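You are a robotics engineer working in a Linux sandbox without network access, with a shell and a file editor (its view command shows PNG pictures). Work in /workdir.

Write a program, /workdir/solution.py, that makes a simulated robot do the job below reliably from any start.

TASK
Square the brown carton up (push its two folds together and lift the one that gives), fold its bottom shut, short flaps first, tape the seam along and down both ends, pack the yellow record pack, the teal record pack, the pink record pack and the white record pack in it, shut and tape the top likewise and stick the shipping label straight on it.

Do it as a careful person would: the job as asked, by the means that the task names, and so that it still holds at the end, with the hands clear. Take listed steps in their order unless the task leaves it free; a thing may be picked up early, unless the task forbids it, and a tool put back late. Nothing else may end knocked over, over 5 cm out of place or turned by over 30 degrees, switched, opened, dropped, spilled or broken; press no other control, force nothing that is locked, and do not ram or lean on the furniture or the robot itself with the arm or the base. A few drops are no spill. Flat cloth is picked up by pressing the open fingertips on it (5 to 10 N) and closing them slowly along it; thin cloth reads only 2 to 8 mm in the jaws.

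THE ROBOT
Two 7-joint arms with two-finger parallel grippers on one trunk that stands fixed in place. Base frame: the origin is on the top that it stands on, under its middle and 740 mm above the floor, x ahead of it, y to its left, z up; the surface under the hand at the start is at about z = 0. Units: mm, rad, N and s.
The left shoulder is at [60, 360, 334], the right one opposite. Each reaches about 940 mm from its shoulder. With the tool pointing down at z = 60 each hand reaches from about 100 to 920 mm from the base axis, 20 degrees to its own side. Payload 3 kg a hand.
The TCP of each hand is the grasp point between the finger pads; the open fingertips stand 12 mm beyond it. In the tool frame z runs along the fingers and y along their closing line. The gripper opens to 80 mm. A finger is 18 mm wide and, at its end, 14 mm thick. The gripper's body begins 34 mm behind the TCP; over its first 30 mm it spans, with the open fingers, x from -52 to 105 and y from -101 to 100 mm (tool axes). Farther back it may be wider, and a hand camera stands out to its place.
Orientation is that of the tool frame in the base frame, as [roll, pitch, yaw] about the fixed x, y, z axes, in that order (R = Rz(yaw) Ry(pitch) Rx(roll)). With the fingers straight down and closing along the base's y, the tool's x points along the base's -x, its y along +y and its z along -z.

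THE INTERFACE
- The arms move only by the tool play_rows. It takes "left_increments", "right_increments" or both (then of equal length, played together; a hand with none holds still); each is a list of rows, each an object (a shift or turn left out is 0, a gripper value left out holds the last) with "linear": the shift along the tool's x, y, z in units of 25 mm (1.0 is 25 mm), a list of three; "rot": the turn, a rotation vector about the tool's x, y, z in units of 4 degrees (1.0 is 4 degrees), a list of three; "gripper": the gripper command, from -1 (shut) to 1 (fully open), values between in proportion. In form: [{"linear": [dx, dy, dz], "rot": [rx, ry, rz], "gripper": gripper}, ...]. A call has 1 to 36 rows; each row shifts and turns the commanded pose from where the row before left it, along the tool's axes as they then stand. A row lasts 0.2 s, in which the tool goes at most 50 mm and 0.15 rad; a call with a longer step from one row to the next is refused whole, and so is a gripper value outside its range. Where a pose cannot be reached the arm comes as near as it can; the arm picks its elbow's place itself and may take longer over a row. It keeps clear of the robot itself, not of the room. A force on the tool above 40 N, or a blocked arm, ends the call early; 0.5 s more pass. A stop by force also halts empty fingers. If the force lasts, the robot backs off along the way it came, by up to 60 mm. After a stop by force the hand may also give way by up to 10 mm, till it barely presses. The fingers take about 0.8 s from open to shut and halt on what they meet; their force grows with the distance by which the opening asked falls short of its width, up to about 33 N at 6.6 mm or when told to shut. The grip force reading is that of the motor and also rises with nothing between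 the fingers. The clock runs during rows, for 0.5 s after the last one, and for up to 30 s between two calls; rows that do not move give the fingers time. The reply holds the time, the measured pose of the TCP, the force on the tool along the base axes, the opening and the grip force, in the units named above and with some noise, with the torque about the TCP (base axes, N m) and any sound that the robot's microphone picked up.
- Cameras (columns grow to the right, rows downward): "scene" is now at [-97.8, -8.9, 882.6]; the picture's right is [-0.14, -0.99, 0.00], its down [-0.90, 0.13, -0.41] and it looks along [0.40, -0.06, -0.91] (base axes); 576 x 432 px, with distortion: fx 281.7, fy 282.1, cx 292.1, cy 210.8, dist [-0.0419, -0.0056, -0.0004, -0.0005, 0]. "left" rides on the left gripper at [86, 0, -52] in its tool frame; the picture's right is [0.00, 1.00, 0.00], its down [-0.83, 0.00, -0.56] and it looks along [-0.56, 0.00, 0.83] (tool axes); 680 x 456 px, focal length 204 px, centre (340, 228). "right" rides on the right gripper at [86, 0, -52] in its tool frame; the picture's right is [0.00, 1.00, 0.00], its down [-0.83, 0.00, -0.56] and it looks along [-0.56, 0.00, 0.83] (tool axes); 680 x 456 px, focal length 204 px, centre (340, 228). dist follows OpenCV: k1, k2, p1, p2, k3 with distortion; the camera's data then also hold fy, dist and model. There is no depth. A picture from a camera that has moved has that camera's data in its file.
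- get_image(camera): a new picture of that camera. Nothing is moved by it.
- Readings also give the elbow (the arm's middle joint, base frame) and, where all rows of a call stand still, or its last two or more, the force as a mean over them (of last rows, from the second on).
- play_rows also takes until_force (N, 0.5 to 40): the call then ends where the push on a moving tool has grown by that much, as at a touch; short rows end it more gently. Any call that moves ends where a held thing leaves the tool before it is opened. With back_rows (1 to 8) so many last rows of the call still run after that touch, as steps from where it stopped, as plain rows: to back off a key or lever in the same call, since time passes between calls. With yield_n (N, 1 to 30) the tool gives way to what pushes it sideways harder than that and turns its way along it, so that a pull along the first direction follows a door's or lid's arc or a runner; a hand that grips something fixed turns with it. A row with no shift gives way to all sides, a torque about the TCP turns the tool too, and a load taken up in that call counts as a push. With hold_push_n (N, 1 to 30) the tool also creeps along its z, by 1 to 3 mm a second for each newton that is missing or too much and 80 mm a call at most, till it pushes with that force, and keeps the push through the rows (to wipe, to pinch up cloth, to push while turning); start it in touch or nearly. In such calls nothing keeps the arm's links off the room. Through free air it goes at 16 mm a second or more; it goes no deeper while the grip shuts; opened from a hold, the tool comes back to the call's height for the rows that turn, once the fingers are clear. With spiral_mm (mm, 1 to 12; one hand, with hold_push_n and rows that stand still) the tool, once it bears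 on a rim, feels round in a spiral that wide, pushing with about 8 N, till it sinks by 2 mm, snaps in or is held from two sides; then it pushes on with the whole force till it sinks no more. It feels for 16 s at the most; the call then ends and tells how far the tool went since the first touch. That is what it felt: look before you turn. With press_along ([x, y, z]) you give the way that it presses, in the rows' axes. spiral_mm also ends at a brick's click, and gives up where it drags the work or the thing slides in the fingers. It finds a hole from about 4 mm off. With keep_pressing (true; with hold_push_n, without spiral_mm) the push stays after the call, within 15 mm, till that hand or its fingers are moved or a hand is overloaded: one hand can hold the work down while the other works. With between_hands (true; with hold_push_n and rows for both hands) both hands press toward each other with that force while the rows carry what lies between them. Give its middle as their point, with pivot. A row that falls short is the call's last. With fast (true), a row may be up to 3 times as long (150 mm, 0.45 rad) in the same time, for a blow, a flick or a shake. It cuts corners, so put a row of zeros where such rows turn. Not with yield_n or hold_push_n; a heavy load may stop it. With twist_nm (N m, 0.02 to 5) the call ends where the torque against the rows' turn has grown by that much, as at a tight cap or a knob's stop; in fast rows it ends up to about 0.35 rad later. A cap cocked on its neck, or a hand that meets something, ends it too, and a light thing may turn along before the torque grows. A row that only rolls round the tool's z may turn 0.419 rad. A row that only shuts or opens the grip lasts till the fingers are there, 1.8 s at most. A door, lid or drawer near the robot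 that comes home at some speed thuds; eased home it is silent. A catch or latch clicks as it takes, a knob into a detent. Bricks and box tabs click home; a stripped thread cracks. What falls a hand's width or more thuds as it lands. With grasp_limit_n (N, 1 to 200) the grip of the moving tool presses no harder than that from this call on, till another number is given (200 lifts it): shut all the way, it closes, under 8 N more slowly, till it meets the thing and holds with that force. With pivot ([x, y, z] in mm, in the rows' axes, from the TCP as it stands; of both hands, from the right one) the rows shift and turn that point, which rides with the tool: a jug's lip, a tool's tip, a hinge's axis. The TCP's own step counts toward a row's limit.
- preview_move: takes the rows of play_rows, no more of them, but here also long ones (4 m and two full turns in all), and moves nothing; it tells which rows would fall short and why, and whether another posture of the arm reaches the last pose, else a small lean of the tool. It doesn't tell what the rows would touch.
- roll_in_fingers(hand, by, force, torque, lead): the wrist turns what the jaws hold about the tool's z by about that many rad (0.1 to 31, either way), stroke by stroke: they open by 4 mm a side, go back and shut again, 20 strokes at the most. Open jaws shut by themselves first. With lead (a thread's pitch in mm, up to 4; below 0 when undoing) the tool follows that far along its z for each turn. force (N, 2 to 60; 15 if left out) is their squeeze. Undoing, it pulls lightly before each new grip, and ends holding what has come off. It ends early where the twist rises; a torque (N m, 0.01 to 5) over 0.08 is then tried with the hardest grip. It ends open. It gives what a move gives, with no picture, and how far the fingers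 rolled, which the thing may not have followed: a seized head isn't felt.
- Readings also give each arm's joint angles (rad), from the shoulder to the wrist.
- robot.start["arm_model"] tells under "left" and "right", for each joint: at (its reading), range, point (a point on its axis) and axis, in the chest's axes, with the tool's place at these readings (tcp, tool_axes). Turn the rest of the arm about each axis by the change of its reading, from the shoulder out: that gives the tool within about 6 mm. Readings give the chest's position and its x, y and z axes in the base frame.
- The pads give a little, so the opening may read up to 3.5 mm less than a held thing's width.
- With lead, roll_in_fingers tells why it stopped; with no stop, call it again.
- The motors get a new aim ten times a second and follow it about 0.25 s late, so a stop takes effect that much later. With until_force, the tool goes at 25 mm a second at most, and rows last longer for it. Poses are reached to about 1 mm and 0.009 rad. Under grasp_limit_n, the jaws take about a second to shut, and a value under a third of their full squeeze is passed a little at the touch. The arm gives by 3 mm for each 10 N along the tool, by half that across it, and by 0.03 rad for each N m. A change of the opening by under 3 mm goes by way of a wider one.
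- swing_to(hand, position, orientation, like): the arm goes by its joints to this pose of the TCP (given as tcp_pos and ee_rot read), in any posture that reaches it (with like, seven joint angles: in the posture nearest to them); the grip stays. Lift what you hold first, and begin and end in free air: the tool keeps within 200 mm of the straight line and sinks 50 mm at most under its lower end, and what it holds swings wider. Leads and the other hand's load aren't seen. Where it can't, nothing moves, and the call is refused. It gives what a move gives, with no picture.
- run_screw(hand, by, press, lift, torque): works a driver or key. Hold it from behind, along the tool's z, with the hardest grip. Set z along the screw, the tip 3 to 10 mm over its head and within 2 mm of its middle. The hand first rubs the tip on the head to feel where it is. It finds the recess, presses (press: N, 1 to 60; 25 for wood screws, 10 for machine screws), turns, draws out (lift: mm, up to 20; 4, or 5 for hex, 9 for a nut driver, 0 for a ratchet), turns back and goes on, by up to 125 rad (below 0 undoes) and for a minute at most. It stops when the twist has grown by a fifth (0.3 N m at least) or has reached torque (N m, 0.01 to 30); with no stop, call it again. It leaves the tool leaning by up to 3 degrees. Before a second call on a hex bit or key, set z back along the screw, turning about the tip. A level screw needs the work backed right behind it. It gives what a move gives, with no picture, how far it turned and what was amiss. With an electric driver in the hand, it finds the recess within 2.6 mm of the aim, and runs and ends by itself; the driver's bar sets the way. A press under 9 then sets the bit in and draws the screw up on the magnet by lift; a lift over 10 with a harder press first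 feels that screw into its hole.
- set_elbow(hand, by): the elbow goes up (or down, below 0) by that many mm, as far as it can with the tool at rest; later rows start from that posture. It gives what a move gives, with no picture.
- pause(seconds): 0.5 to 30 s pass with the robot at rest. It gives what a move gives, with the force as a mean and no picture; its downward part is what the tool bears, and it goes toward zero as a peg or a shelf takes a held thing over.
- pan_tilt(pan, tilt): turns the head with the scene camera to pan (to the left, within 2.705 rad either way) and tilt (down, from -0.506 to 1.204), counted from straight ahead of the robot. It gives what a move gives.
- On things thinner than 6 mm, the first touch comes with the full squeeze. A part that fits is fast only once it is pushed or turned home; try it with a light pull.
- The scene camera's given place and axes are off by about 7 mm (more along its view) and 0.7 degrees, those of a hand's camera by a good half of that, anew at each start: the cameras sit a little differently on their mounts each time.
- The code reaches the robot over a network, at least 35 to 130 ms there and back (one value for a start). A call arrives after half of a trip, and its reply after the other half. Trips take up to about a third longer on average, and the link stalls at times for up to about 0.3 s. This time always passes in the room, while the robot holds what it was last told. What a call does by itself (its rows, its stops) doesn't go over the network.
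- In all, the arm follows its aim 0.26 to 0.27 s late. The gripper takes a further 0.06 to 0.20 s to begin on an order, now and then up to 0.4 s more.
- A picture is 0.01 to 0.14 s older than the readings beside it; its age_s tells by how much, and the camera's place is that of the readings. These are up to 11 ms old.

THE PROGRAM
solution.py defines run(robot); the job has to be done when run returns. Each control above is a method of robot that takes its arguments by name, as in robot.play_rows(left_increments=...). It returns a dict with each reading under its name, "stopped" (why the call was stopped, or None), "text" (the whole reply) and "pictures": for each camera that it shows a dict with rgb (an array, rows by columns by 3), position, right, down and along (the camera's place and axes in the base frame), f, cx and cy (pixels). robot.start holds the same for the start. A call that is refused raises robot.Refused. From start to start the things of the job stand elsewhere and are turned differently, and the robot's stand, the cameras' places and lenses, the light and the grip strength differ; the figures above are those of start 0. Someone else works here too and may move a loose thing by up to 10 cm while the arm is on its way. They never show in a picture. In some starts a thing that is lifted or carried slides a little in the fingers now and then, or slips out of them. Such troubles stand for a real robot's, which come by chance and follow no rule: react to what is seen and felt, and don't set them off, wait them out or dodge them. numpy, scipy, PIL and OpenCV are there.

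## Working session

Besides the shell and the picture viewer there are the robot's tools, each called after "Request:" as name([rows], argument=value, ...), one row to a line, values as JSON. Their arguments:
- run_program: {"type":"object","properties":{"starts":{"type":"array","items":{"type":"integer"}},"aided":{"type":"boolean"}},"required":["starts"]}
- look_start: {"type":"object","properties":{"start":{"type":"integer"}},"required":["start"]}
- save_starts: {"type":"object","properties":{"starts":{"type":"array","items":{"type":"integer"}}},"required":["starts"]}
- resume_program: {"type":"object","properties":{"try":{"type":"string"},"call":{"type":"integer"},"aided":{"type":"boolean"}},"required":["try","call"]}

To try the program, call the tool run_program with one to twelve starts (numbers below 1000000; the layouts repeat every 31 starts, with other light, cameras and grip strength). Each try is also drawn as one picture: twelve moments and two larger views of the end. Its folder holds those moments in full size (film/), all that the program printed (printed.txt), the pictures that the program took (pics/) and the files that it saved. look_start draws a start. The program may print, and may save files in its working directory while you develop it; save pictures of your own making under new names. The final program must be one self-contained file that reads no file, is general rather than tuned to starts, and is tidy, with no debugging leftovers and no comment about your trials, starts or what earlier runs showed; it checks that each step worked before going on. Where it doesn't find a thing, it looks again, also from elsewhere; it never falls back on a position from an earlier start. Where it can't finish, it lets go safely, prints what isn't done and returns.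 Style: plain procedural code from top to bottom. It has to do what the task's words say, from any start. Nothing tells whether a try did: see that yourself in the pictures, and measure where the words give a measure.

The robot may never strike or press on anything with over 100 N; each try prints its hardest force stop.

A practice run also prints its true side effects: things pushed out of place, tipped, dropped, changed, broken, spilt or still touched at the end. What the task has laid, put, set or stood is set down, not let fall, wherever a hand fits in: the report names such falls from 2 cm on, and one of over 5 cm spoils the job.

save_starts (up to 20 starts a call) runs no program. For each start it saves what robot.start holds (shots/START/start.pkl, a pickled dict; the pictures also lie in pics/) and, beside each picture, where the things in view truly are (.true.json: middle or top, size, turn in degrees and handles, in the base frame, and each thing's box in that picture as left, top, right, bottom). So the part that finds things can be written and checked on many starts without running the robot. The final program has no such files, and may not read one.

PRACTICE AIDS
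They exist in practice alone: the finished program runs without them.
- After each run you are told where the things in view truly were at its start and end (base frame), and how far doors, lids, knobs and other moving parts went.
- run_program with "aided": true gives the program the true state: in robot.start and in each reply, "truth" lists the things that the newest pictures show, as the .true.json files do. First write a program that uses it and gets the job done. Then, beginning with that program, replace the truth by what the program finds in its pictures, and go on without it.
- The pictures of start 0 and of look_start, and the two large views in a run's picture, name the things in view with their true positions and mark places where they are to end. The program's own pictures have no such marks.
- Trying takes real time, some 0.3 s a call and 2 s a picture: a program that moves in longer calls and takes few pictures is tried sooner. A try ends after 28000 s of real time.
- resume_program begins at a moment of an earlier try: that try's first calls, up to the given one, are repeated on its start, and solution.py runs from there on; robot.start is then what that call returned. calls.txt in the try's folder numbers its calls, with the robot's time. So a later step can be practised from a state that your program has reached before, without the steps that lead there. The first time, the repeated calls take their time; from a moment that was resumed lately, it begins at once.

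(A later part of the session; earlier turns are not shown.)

```bash
cd /workdir && cat src/d_job.py | sed -n 521,1100p
```

```text
    if STATE['flaps'][1] > 0:
        names = names[names.index('change'):]
    elif STATE['flaps'][2] > 0:
        names = names[names.index('out'):]
    for _ in range(3):
        rim, u = STATE['rim']
        later = {L: [astride(rim, u, 90, 12), beside_seam(rim, u, 12), beside_seam(rim, u, 0)]}
        splayed = carton(38, 358) if top_up(rim) else []
        hop_both(script([*map(shutting(rim, u).get, names), later]), carton(92) + splayed)
        if see_upright(look(L, R, SCENE)):
            break
    grips = {'over': {L: 80}, names[0]: {L: 80, R: 0}, 'ready': {L: 0, R: 0}}
    for name in names:
        if name in ('over', 'brace', 'again', 'press'):
            see_upright(look(L, R, SCENE))
        play(shutting(*STATE['rim'])[name], grips.get(name), retries=2, rest=12 if name.startswith('fold') else 2,
             stride=25 if name in ('ready', 'leave', 'over', 'out', 'rise', 'change', 'away') else 8)
        STATE['flaps'] = max(STATE['flaps'], flaps_after().get(name, ()))
    if abs(bear_down(L, 9)[2]) > 6:
        raise Trouble('the flaps do not lie flat')


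def in_long_flaps(rim, u, angle, off=0, up=0):
    """Hand poses with the shut fingertips on the inside of the long flaps, these being bent outward by angle."""
    return {hand: touching(*on_flap(rim + 91.5 * out - 20 * u + up * Z, -out, angle, 74 - angle / 10, off),
                           leaning(out, max(6 - angle / 10, -3), out))
            for hand, out in ((L, np.cross(u, Z)), (R, np.cross(Z, u)))}


def splay():
    """Bends the long top flaps outward, so that a hand can set the packs right down in the carton."""
    def ways(stages):
        return both([in_long_flaps(*STATE['rim'], *stage) for stage in stages])

    outward = [(angle,) for angle in (*range(0, 121, 10), 124, 127, 130)]
    for _ in range(3):
        hop_both(ways([(0, 10, 60), (0, 10)] + outward), carton(92))
        if see_upright(look(L, R, SCENE)):
            break
    play(ways([(0, 10, 60)]), {L: 0, R: 0}, rest=4)
    play(ways([(0, 10)]), stride=10)
    play(ways(outward), stride=7, rest=8, retries=1)
    STATE['flaps'] = 0, -69, -69
    play(ways([(angle,) for angle in range(120, 69, -10)]), stride=8)
    play({hand: [moved(AIM[hand], 90 * Z)] for hand in (L, R)})
    travel(L, ASIDE[L], carton(92, 350))


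# ---------------------------------------------------------------- packing

PACK_GRIP = vec(-6, 0, 85), rot(Y, -5) @ frame(-Z, X)
SLOTS = ((71, 8), (36, 6.5), (-71, -8), (-17.5, 0))  # how far beyond the middle each pack stands, and its lean


def into_slot(slot, lean, grip=PACK_GRIP):
    """The way down into the carton; the pack leans so that a finger fits between it and the wall."""
    rim, u = STATE['rim']
    axes = rot(u, lean) @ frame(Z, u)
    centre = vec(*rim[:2], 8 + 16 * abs(sin(lean))) - 4 * u + 92 * axes[:, 2]
    return [holding(centre + (slot - inward * np.sign(lean)) * np.cross(Z, u) + up * Z, axes, grip)
            for up, inward in ((315, 12), (30, 12), (13, 0))]


def stow(name, slot, lean):
    """Stands a pack in the carton."""
    def plan(centre, axes):
        spin = wrapped(azimuth(STATE['rim'][1]) - azimuth(axes[:, 0]) - 75) + 75
        stages = [(centre + up * Z, 0) for up in (100, 0, 245)]
        stages += [(vec(min(430, corner()[0]), -450, 357), spin / 3), (vec(380, -200, 407), spin * 2 / 3)]
        return [holding(p, rot(Z, angle) @ axes, PACK_GRIP) for p, angle in stages] + into_slot(slot, lean)

    go(R, *take_pack(name, plan, carton(92, 350))[:3])
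    see_upright(look(SCENE))
    go(R, into_slot(slot, lean)[0])
    go(R, *into_slot(slot, lean, see_held(name, PACK_GRIP)), stride=18)
    if not feel({R: -32 * Z}, 4):
        raise Trouble('the %s pack does not meet the bottom of the carton' % name)
    let_go(PLACES[name], 39)
    del THINGS[name], PLACES[name]
    shift(R, 22 * (Z - AIM[R][1][:, 2]), stride=8, retries=1)
    shift(R, 110 * Z)


def check_pack(name, slot):
    """Looks whether the pack stands in its slot."""
    views = look(R, SCENE)
    see_upright(views)
    top = on_carton(range(-80, 81, 10), slot + np.arange(-30, 31, 5), [-18])
    if max(share_of(name, [view], top) for view in views) < 0.15:
        raise Unseen('the %s pack does not show in the carton' % name)


# ---------------------------------------------------------------- taping
# The gun's x runs along its handle toward the roller, and its z along the roll's axis.

def on_handle(up, pitch, spin=0, side=0, back=0):
    """A grip on the gun's handle from that side of it, with the fingers pitched toward the roller."""
    axes = rot(X, side) @ rot(Y, -pitch) @ frame(-Z, X) @ rot(Z, spin)
    return HANDLE + (46 - back) * X + up * rot(X, side) @ Z, axes


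def grips_from(sides, *styles):
    """Grips from these sides of the handle, in these styles (pitch, spin), that keep clear of the rest of the gun."""
    centres, radii = BODY[AT_PALM:AT_WRIST, 1:4], BODY[AT_PALM:AT_WRIST, 4]
    grips = [on_handle(2 + max(pitch - 15, 0) / 3, pitch, spin, side, back)
             for pitch, spin in styles for side in sides for back in ((24,) if side else (0, 24))]
    return [(p, axes) for p, axes in grips if apart(p + centres @ axes.T, radii, GUN_BALLS[:, :3], GUN_BALLS[:, 3]) > 2]


GUN_GRIP = on_handle(7, 33)
CARRYING_GRIPS = [on_handle(2, 10), GUN_GRIP, on_handle(2, -15, 180)]
GUN_WEIGHT = 4.3
PASSING = vec(340, -190, 380)  # where the handle is when the hands pass the gun to each other
GUN_BALLS = np.array([(138, -48, 15, 20), (138, -48, -15, 20), (105, -30, 0, 32), (-90, -17, 0, 20), (-140, -17, 0, 20)]
                     + [(36 + 26 * cos(a), 9 + 26 * sin(a), 0, 33) for a in range(0, 360, 60)])


def hold_gun(grip):
    """Notes the grip on the gun.  In a weak grip the gun droops till its tail meets the palm."""
    STATE['held'] = 'gun', grip
    droop = np.clip(33 - np.degrees(np.arcsin(grip[1][0, 2])), 0, 25) * np.sign(grip[1][0, 0])
    LOAD[R] = np.vstack([np.column_stack([(GUN_BALLS[:, :3] - grip[0]) @ grip[1] @ rot(Y, angle), GUN_BALLS[:, 3]])
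                         for angle in {0, round(droop)}])


def room_for(body, way):
    """How near the balls, which ride along the way, come to anything on the table but the gun."""
    centres = np.array([p + body[:, -4:-1] @ axes.T for p, axes in in_step({R: way})[R]])
    blocks = [block for name, block in THINGS.items() if name != 'gun'] + carton(92) + FIXED[:3] + [FOOT[R]]
    return min(gap(centres, body[:, -1], block).min() for block in blocks)


def at_gun(place, grip, *ups):
    """The hand's poses so far over the gun; they lean and keep away from the arm's base where that is close."""
    p, axes = holding(*place, grip)
    close = np.clip(235 - length((p - SHOULDER[R])[:2]), 0, 38) / 40
    away = axes[:, 1] * np.sign(axes[:, 1] @ (p - SHOULDER[R]))
    outward = rot(np.cross(Z, away), 22 * close)
    return [(p + outward @ (up * Z + 0.6 * close * max(up - 30, 0) * away), outward @ axes) for up in ups]


def take_gun(grips, up=100, onward=lambda grip: []):
    """Lifts the tape gun with the one of the grips that suits the onward way best, and tells whether any did."""
    def way(grip, *ups):
        return at_gun(PLACES['gun'], grip, *ups)

    def opening(grip):
        return 46 + 14 * abs(grip[1][2, 1])

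    def clear(grip):
        return way(grip, 0)[0][1][2, 2] < -0.6 and room_for(opened(opening(grip))[:AT_FOREARM], way(grip, 0, 70)) > 0

    for _ in range(5):
        work = carton(60) + [THINGS['gun']]
        options = [(cost, {R: q}, grip) for grip in filter(clear, grips) for top in (70, 55)
                   for cost, q in ranked(R, way(grip, top, 30, 0, 30, up) + onward(grip), work) if cost < 1.2]
        if not options:
            return False
        grip = take_best(options, carton(60))
        go(R, grip=opening(grip))
        if not stayed('gun', R):
            continue
        go(R, *way(grip, 35))
        settle(R)
        go(R, *way(grip, 0), stride=12, retries=1)
        if grasp('gun', 15, opening(grip) - 14):
            off = (STATE['held'][1][0] - grip[0]) @ grip[1]
            hold_gun((grip[0] + grip[1] @ (off * (X + Z)), grip[1]))
            go(R, *way(grip, 30, up), stride=25)
            return True
        go(R, *way(grip, 70), grip=46)
        search('gun')
    raise Trouble('the tape gun cannot be gripped')


def drag_gun(goal):
    """Drags the tape gun by its roll toward the goal, to where it lies flat with room for the hand round its handle."""
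    def on_roll(by, turn, up, spin, lean):
        return touching(roll + by + (top + up) * Z, Z, rot(Z, spin + turn) @ frame(-Z, X) @ rot(Y, lean))

    def dragged(by, turn):
        return roll + by - rot(Z, turn) @ axes @ ROLL, rot(Z, turn) @ axes

    def drawback(move):
        p, turned = dragged(*move)
        pose = holding(p * (X + Y) + 29 * Z, frame(Z, turned[:, 0]), on_handle(2, 10, back=12))
        reach = length((vec(pose[0], roll + move[0]) - SHOULDER[R])[:, :2]).min()
        tight = max(30 - room_for(opened(46)[:AT_FOREARM], [pose]), 300 - reach, 0)
        face_down = 2 * (top > 45) * move[0] @ axes[:, 2]  # a gun on its edge tips the way that it is dragged
        return 8 * tight + face_down + length(p - goal[0]) + 150 * length(turned[:, 0] - goal[1][:, 0])

    now = origin, axes = PLACES['gun']
    roll, top = origin + axes @ ROLL, 1 / max(abs(axes[2, 2]) / 24.5, length(axes[2, :2]) / 53.7)
    work, least = carton(92) + [THINGS['gun']], min(room_for(GUN_BALLS, [now]) - 3, 5)
    moves = [(vec(x, y, 0), turn) for x in range(-120, 121, 40) for y in range(-120, 121, 40)
             for turn in range(-60, 61, 20) if x or y]
    free = [move for move in sorted(moves, key=drawback) if room_for(GUN_BALLS, [now, dragged(*move)]) > least]
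    for by, turn in free[:50:7]:
        ways = [[on_roll(share * by, share * turn, up, spin, lean) for share, up in ((0, 60), (0, 0), (1, 0), (1, 60))]
                for spin in range(0, 360, 30) for lean in (-25, 0, 25)]
        options = [(cost, {R: q}, way) for way in ways if room_for(opened(60)[:AT_FOREARM], way) > 0
                   for cost, q in ranked(R, way, work) if cost < 1]
        if options:
            break
    else:
        raise Trouble('the tape gun is hemmed in')
    way = take_best(options, work)
    go(R, moved(way[1], 30 * Z), grip=60 if top < 26 else 0, rest=3)
    if not feel({R: -45 * Z}, 3):
        raise Trouble('the tape gun is not under the hand')
    del THINGS['gun']
    PLACES['gun'] = dragged(by, turn)
    for pose in way[1:3]:
        slide(R, pose, 12, 12)
    go(R, way[3])
    search('gun')


def hanging(grip):
    """The pose, nose down, in which the hands pass the gun to each other while the right one has this grip."""
    axes = frame(-Z, rot(Z, -80) @ X) @ frame(X, -grip[1][:, 2]).T
    return PASSING - axes @ HANDLE, axes


def out_of_plumb(grip):
    """The angle by which the hanging gun has turned in the fingers, as told by the torque of its weight."""
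    lever = hanging(grip)[1] @ (vec(22, 2, 1) - grip[0]) / 1000
    torque = vec(*STATE['readings']['right_wrist_torque']) - np.cross(lever, -GUN_WEIGHT * Z)
    return np.degrees(torque @ AIM[R][1][:, 1] / GUN_WEIGHT / -lever[2])


def change_grip(new):
    """The left hand takes the gun by its tail and turns it, so that the right hand can grip it anew."""
    def way(grip, *backs):
        p, axes = holding(*hanging(grip), grip)
        return [(p - back * axes[:, 2], axes) for back in backs]

    def on_tail(up, spin=0):
        return PASSING + (50 + up) * Z, frame(-Z, rot(Z, 100 + spin) @ X)

    old = STATE['held'][1]
    spin = (azimuth(hanging(new)[1][:, 2]) - azimuth(hanging(old)[1][:, 2]) + 225) % 360 - 225
    turning = [on_tail(0, share * spin) for share in (0, 0.5, 1)]
    hop_both({L: [on_tail(80)] + turning, R: way(old, 0, 0, 110, 110)}, carton(92))
    for gain in (1, 0.5, 0.3):
        old = old[0], old[1] @ rot(Y, gain * out_of_plumb(old))
        play({L: [on_tail(60)], R: way(old, 0)}, {L: 60}, rest=2)
    settle(L, R)
    go(L, turning[0], stride=10)
    go(L, grip=0)
    if width(L) < 15:
        raise Trouble('the left hand does not get hold of the tape gun')
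    try:
        let_go(hanging(new), 60)
        go(R, *way(old, 110), stride=20)
        go(L, *turning)
        hop(R, way(new, 110, 0), work=carton(92) + [THINGS['gun']])
        go(R, *way(new, 40), stride=20, rest=2)
        settle(R)
        go(R, *way(new, 0), stride=10)
        if not grasp('gun', 15, 38):
            go(R, grip=60)
            go(R, *way(new, 110), stride=20)
            raise Trouble('the right hand does not get hold of the tape gun')
        hold_gun(new)
    finally:
        THINGS.pop('gun', None)
        if R not in LOAD:
            feel({L: -160 * Z}, 3, 5)
        go(L, grip=55, rest=2)
    shift(L, 80 * Z)
    travel(L, ASIDE[L], carton(92) + [moved_box(BOUNDS['gun'], hanging(new))])


def fetch_gun(place):
    """Picks the tape gun up, however it lies, with a grip in which it can be laid down at this place.

    Tells whether it has also been carried there, as it is where the straight way is free.
    """
    def way(grip):
        return at_gun(place, grip, up, 30, 0, 30, 70)

    for _ in range(5):
        for up, nose in ((30, 10), (140, 80)):
            free = room_for(GUN_BALLS, [moved(PLACES['gun'], nose * Z), moved(place, nose * Z)]) > 10
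            if free and PLACES['gun'][1][2, 2] > 0.9 and take_gun(CARRYING_GRIPS, up, way):
                go(R, way(STATE['held'][1])[0], stride=25, turn=0.1)
                return True
        grips = grips_from([0], (5, 0), (-15, 180), (30, 0), (5, 180))
        grips = [grip for grip in grips if ranked(R, way(grip))[0][0] < 1]
        if take_gun(grips):
            return False
        if grips and PLACES['gun'][1][2, 2] < 0.85 and take_gun(grips_from((0, 90, 180, -90), (5, 0), (30, 0))):
            change_grip(grips[0])
            return False
        drag_gun(place)
    raise Trouble('the hand does not get at the tape gun')


def lay_gun(place):
    """Lays the tape gun down at this place, unless it lies there already."""
    if R not in LOAD and steps(place, PLACES['gun'], 15, 0.15) == 1:
        return
    if R in LOAD or not fetch_gun(place):
        hop(R, at_gun(place, STATE['held'][1], 100, 30, 0, 30, 70), work=carton(92))
    grip = STATE['held'][1]
    go(R, *at_gun(place, see_held('gun', grip), 25), stride=15)
    if not feel({R: -35 * Z}, 2.5, 1):
        raise Trouble('the tape gun does not meet the table')
    let_go(place, 50)
    go(R, *at_gun(place, grip, 30, 70), stride=20)
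    see('gun', look(R))


def handy_place():
    """A place beside the label feeder where the arm easily gets at the gun with the grip for taping."""
    places = [(vec(STATE['table'][0] - 487, y, 29), rot(Z, 22)) for y in range(-655, -760, -20)]
    return max(places, key=lambda place: gap(place[0] + GUN_BALLS[:, :3] @ place[1].T, GUN_BALLS[:, 3],
                                             THINGS['feeder']).min().clip(max=20))


def put_gun_handy():
    lay_gun(handy_place())


def put_gun_back():
    lay_gun(STATE['gun place'])


def put_gun_aside():
    """Lays the gun in the table's corner, because the hand needs its place to get at the label."""
    lay_gun((STATE['table'] + vec(-180, 75, 29), np.eye(3)))


def on_seam(grip, along, up, lean, beyond=0, roll=0):
    """The hand's pose with the roller's axis at this place over the seam, the gun leaning ahead by lean."""
    rim, u = STATE['rim']
    far = np.cross(Z, u)
    axes = rot(u, roll) @ frame(far, -Z * cos(lean) - u * sin(lean))
    return holding(rim + along * u + beyond * far + (up + 2) * Z - axes @ ROLLER, axes, grip)


def roll_on(grip, stages, into, newtons, give, depth=0):
    """Rolls the gun through the stages while it presses into the carton with about that force.

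    The roller gives by so many mm a newton.  Tells how much deeper than the stages it had to be aimed at last.
    """
    for stage in stages:
        push = 0
        while push < 0.52 * newtons:
            if depth > 25 * give:
                raise Trouble('the roller does not bear on the carton')
            go(R, moved(on_seam(grip, *stage), depth * into), stride=4, turn=0.07, rest=2, retries=1)
            push = -(force(R) + GUN_WEIGHT * Z) @ into
            depth += give * np.clip(newtons - push, -3, 4)
    return depth


def tape():
    """Rolls tape up the left end, along the seam and down the right end, while the left hand holds the flaps."""
    def way(*stages):
        return [on_seam(grip, *stage) for stage in stages]

    see_upright(look(L, R, SCENE))
    (rim, u), grip = STATE['rim'], GUN_GRIP
    if not take_gun([grip]):
        raise Trouble('the tape gun does not lie handy')
    lead = way((230, 53, 10, 135, 21), (-60, 53, 10, 135, 21), (-122, 38, 7, 40), (-142, 5, 5), (-140, -60, 2))
    begun = lead + way((-118, -60, 2), (-118, 12, 2), (-96, 12, 2))
    starts, options = postures(R, lead[0]), []
    for steep in (74, 68, 62, 56):  # the farther the gun leans on the right end, the less it pries the fingers apart
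        traced = trace(R, starts, begun + way((70, 12, 51), (124, 8, 54), (120, -10, steep), (120, -62, steep),
                                              (118, -52, 40), (170, 0, 45)))
        costs = strain(R, traced, alone=True) + strain(R, trace(R, starts, begun)) + (74 - steep) / 60
        options += [(cost, {R: q}, steep) for cost, q in zip(costs, starts)]
    steep = take_best(options, carton(2))
    go(R, *lead[1:], stride=30, rest=2)
    grip = see_held(*STATE['held'])
    HEARD.clear()
    go(R, *way((-128, -60, 2)), stride=8)
    depth = 0
    for _ in range(6):  # the tape is heard as soon as its end sticks
        depth = roll_on(grip, [(-113, -60, 2)], u, 6, 1, depth)
        if 'rip' in HEARD:
            break
    roll_on(grip, [(-113, up, 2) for up in range(-46, 0, 14)], u, 6, 1, depth)
    go(R, *way((-114, 4, 2), (-112, 15, 2), (-96, 15, 2)), stride=4, retries=1)
    roll_on(grip, [(-96, 10, 2)], -Z, 7, 0.3)
    if 'rip' not in HEARD:
        raise Trouble('the tape does not come off the roll')
    go(L, astride(rim, u, 90, 12), beside_seam(rim, u, 12), stride=10)
    go(L, beside_seam(rim, u, -3), stride=2, rest=2, retries=1)
    bear_down(L, 14)
    roll_on(grip, [(along, 10, min(29 + along / 3, 51)) for along in range(-76, 105, 20)], -Z, 7, 0.3)
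    go(R, *way((113, 10, 52), (124, 8, 54), (128, 0, 56), (127, -10, steep)), stride=4, retries=1)
    depth = roll_on(grip, [(123, up, steep) for up in range(-10, -63, -13)], -u, 6, 0.45)
    HEARD.clear()
    for lean in (56, 50, *range(46, 35, -2)):  # tipping the gun back brings its blade onto the tape
        depth = roll_on(grip, [(124, -52, lean)], -u, 2.5, 0.8, depth)
        if 'snap' in HEARD:
            break
    else:
        raise Trouble('the tape is not cut')
    go(R, *way((135, -50, 45), (170, 0, 45)), stride=15)
    go(L, beside_seam(rim, u, 20), beside_seam(rim - 60 * u, u, 70))
    travel(L, ASIDE[L], carton(2))


def shows_tape(view, along, up):
    """Tells whether the carton is redder at this place on the seam's line than beside it, as it is under tape."""
    middle, sides = (np.median(shown(view, on_carton(along, beyonds, up), 2)[:, 1])
                     for beyonds in ((-12, -8, 8, 12), (-44, -38, 38, 44)))
    return middle - sides > 0.08


def taped():
    """Looks at the seam and at both ends, and tells whether the tape runs over them without a gap."""
    rim, u = STATE['rim']
    for hand, side in SIGN.items():
        hop(hand, *([viewing(rim + 250 * side * u + 70 * Z, rim + 108 * side * u - 20 * Z, up)] for up in (Z, -Z)),
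            work=carton(2))
        go(hand, grip=80)
    left, right, scene = views = look(L, R, SCENE)
    see_upright(views)
    travel(L, ASIDE[L], carton(2))
    return (all(shows_tape(scene, along, 2) or shows_tape(left if along < 0 else right, along, 2)
                for along in range(-96, 97, 8))
            and all(shows_tape(left, -108, up) and shows_tape(right, 108, up) for up in range(-44, -7, 6)))


def seal(put_gun_down):
    """Shuts and tapes the upper side, unless that is done already."""
    if min(STATE['flaps']) < 90 or not taped():
        put_gun_handy()
        shut()
        tape()
        put_gun_down()
        if not taped():
            raise Trouble('the tape does not cover the seam and both ends')


# ---------------------------------------------------------------- labelling
# A label's place is its middle and the direction from there to the end by which it is taken.

def at_label(middle, free, back, up, slope=38):
    """The right hand's pose at the label's corner, the fingers pointing across the label and down by slope."""
    out = np.cross(Z, free)
    return middle + 47 * free + (33 + back) * out + (up - 3) * Z, frame(-out * cos(slope) - Z * sin(slope), -free)


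def on_label(middle, free, along, across, up=0, lean=21):
    """The left hand's pose with the edge of its shut fingertips at this place on the label."""
    out = np.cross(Z, free)
    side = rot(Z, -35) @ -out
    return touching(middle + along * free + across * out - 8 * side + up * Z, Z, leaning(side, lean, side))


def at_feeder():
    """The right hand's way down to the label on the feeder, and up with it."""
    middle, axes = PLACES['feeder']
    return [at_label(middle, axes[:, 0], *stage) for stage in ((50, 110), (30, 12), (0, 0), (0, 20), (0, 110))]


def take_label():
    """Pinches the corner that sticks out of the feeder, and lifts the label off."""
    face = np.array([(x, y, 0) for x in range(-50, 11, 5) for y in range(-30, 31, 5)])
    for _ in range(4):
        hop(R, at_feeder(), work=carton(2) + [THINGS['gun']])
        if not stayed('feeder', R, SCENE):
            continue
        go(R, at_feeder()[1], grip=46, stride=30)
        if not see('feeder', look(R)):
            shift(R, 100 * Z)
            continue
        way = at_feeder()
        go(R, way[1])
        settle(R)
        go(R, way[2], stride=10, rest=1)
        go(R, way[3], grip=0, stride=5, rest=2, retries=1)
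        go(R, way[4], stride=10, retries=1)
        middle, axes = PLACES['feeder']
        if share_of('slate', look(R), middle + face @ axes.T) > 0.5:
            LOAD[R] = np.array([(x, 0, 35, 40) for x in (20, 80)])
            return
    raise Trouble('the label does not come off the feeder')


def put_label_back():
    way = at_feeder()[::-1]
    hop(R, way, work=carton(2) + [THINGS['gun']])
    go(R, *way[1:3], stride=10)
    LOAD.clear()
    go(R, *way[3:], grip=46, stride=10)


def label_place():
    rim, u = STATE['rim']
    return rim + 47 * np.cross(Z, u) + 2 * Z, u


def laying(off=0, askew=0):
    """The right hand's ways to lay the label on the far flap and to leave it there.

    They make up for a label that would lie so far off and askew.
    """
    (middle, free), back = label_place(), rot(Z, -askew)
    stages = dict(ready=[(0, -10, 110)], lay=[(0, -34, 64), (0, -17, 48), (0, -9, 27)], loose=[(0, -8, 32)],
                  peel=[(30, 12, 32), (50, 25, 45)], away=[(170, 40, 120)])
    return {name: [at_label(middle + along * free - back @ (off * (X + Y)), back @ free, out, up, 60)
                   for along, out, up in stages[name]] for name in stages}


def stroke(place, across, *alongs):
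    """Sets the left fingertips down on the label, and draws them along it."""
    way = [on_label(*place, along, across) for along in alongs]
    go(L, moved(AIM[L], 9 * Z), moved(way[0], 9 * Z), moved(way[0], 5 * Z), stride=12, rest=1, retries=1)
    if not feel({L: -11 * Z}, 2, 0.6):
        raise Trouble('the label is not under the hand')
    for pose in way:
        slide(L, pose, 5, 7)


def lay_label():
    """Lays the label on the carton; the left hand pins it there while the right one comes off its glue."""
    def pinning():
        stages = (-78, -25, 130, 6), (-78, -35, 50, 14), (-20, -27, 25), (-20, -27), (-46, -27), (-25, -18)
        return [on_label(*label_place(), *stage) for stage in stages]

    if share_of('white', look(SCENE), on_carton(range(-50, 51, 10), range(15, 80, 10), [2])) > 0.5:
        return LOAD.clear()
    ways = laying()
    hop_both(script([{L: pinning()[:2], R: ways['ready'] * 2}, {R: ways['lay']}, {L: pinning()[2:]},
                     {R: ways['peel'] + ways['away']}]), carton(2))
    see_upright(look(L, R, SCENE))
    ways = laying()
    play({L: pinning()[1:2], R: ways['ready']}, {L: 0}, stride=25, rest=2)
    go(R, *ways['lay'], stride=6, rest=2, retries=1)
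    seen, askew = see_label(look(L, R, SCENE), *label_place(), held=True)
    if abs(askew) > 3 or length(seen - label_place()[0]) > 7:
        ways = laying(seen - label_place()[0], askew)
        go(R, *ways['lay'], stride=6, rest=2, retries=1)
    go(L, pinning()[2], stride=12)
    stroke(label_place(), -27, -20, -46)
    stroke(label_place(), -18, -25)
    LOAD.clear()
    go(R, *ways['loose'], grip=14, stride=6, rest=2, retries=1)
    go(R, *ways['peel'], stride=6, rest=2, retries=1)
    go(R, *ways['away'], stride=25, retries=1)
    shift(L, 90 * Z)
    travel(R, ASIDE[R], carton(2))


def label_seen():
    """Where the label lies on the carton; it has to lie straight."""
    views = look(L, SCENE)
    see_upright(views)
    middle, askew = see_label(views, *label_place(), held=False)
    if abs(askew) > 8:
        print('The label lies askew by %.0f degrees.' % askew)
    return middle, rot(Z, askew) @ label_place()[1]


def wipe_label():
    """Wipes the whole label down."""
    hop(L, [on_label(*label_place(), *stage) for stage in ((-25, -18, 90), (-46, -27), (46, 27))], work=carton(2))
    go(L, grip=0)
    place = label_seen()
    for across in (-27, -9, 9, 27):
        stroke(place, across, 46, -46)
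    go(L, moved(AIM[L], 20 * Z), on_label(*place, -25, -18, 90))
    label_seen()
    travel(L, ASIDE[L], carton(2))


# ---------------------------------------------------------------- the job

def rest_arms():
    for hand in (R, L):
        travel(hand, ASIDE[hand], carton(92, 350))
```

```bash
cd /workdir && sed -n '1100,1300p' src/d_job.py; cp solution.py dev/old/solution_098.py; awk 'length>120' solution.py | head; python3 -m pyflakes solution.py 2>&1 | head
```

```text
def retreat():
    """Draws the hands back, and sets down what the right one holds."""
    if 'held' in STATE and width(R) < 10:
        del STATE['held'], LOAD[R]
    for hand in (R, L):
        with suppress(Trouble):
            if hand == R and 'held' in STATE and STATE['held'][0] in PACKS:
                shift(R, max((500 if 'rim' in STATE else 390) - AIM[R][0][2], 1) * Z, stride=15, retries=1)
            elif AIM[hand][0][2] < 420:
                shift(hand, 40 * Z - 40 * AIM[hand][1][:, 2], stride=10, retries=1)
    with suppress(Trouble):
        travel(L, ASIDE[L], carton(92, 350))
    if 'held' in STATE and STATE['held'][0] == 'gun':
        put_gun_handy()
    elif 'held' in STATE:
        name, grip = STATE['held']
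        centre, axes = PLACES[name]
        way = [holding(centre + up * Z, axes, grip) for up in (245, 30)]
        hop(R, way, work=carton(92, 350))
        go(R, way[1])
        stand_pack(name, centre, PACK_GRIP if 'rim' in STATE else PARK_GRIP)
    rest_arms()


def look_again():
    """Finds anew what a mishap may have moved."""
    with suppress(Trouble):
        if 'rim' in STATE:
            sprung = [flaps for flaps in flaps_after().values() if flaps[0] < 90]
            seam = on_carton(range(-100, 101, 10), (-5, 5), 2)
            if STATE['flaps'] > sprung[-1] and share_of('orange', look(SCENE), seam) < 0.5:
                STATE['flaps'] = sprung[-1]
            see_upright(look(SCENE), [flaps for flaps in sprung if flaps > STATE['flaps']][:1])
        elif 'lying' in STATE:
            see_lying(look(SCENE))
    for name in BOUNDS:
        if name in PLACES and name not in THINGS:
            search(name)


def job():
    """(what, step, arguments) for each step, in their order."""
    todo = [('finding the things', survey, ()), ('laying the tape gun ready', put_gun_handy, ())]
    todo += [('standing the %s pack aside' % name, park, (name,)) for name in reversed(PACKS)]
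    todo += [('squaring the carton up', square, ()),
             ('standing it up', stand_up, ()),
             ('shutting and taping the bottom', seal, (put_gun_handy,)),
             ('laying the tape gun down', put_gun_handy, ()),
             ('turning the carton over', turn_over, ()),
             ('opening the top', splay, ())]
    for name, (slot, lean) in zip(PACKS, SLOTS):
        todo += [('packing the %s pack' % name, stow, (name, slot, lean)), ('checking it', check_pack, (name, slot))]
    return todo + [('shutting and taping the top', seal, (put_gun_aside,)),
                   ('laying the tape gun aside', put_gun_aside, ()),
                   ('taking the label', take_label, ()),
                   ('laying it on the carton', lay_label, ()),
                   ('wiping it down', wipe_label, ()),
                   ('putting the tape gun back', put_gun_back, ()),
                   ('drawing the hands back', rest_arms, ())]


def attempt(what, step, arguments):
    """Does a step, with a fresh look after each mishap, and tells whether it worked."""
    troubles = Trouble, STATE['robot'].Refused
    for again in range(8):
        try:
            if again:
                look_again()
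            step(*arguments)
            return True
        except troubles as trouble:
            print('Trouble in %s: %s' % (what, trouble))
        with suppress(*troubles):
            retreat()
    return False


def run(robot):
    STATE.update(robot=robot, readings=robot.start)
    AIM.update({hand: measured(hand) for hand in (L, R)})
    todo = job()
    while todo and attempt(*todo[0]):
        del todo[0]
    if todo:
        if todo[0][1] is lay_label and LOAD:
            attempt('putting the label back', put_label_back, ())
        print('Not done:', '; '.join(what for what, _, _ in todo))
python3.13: No module named pyflakes
```

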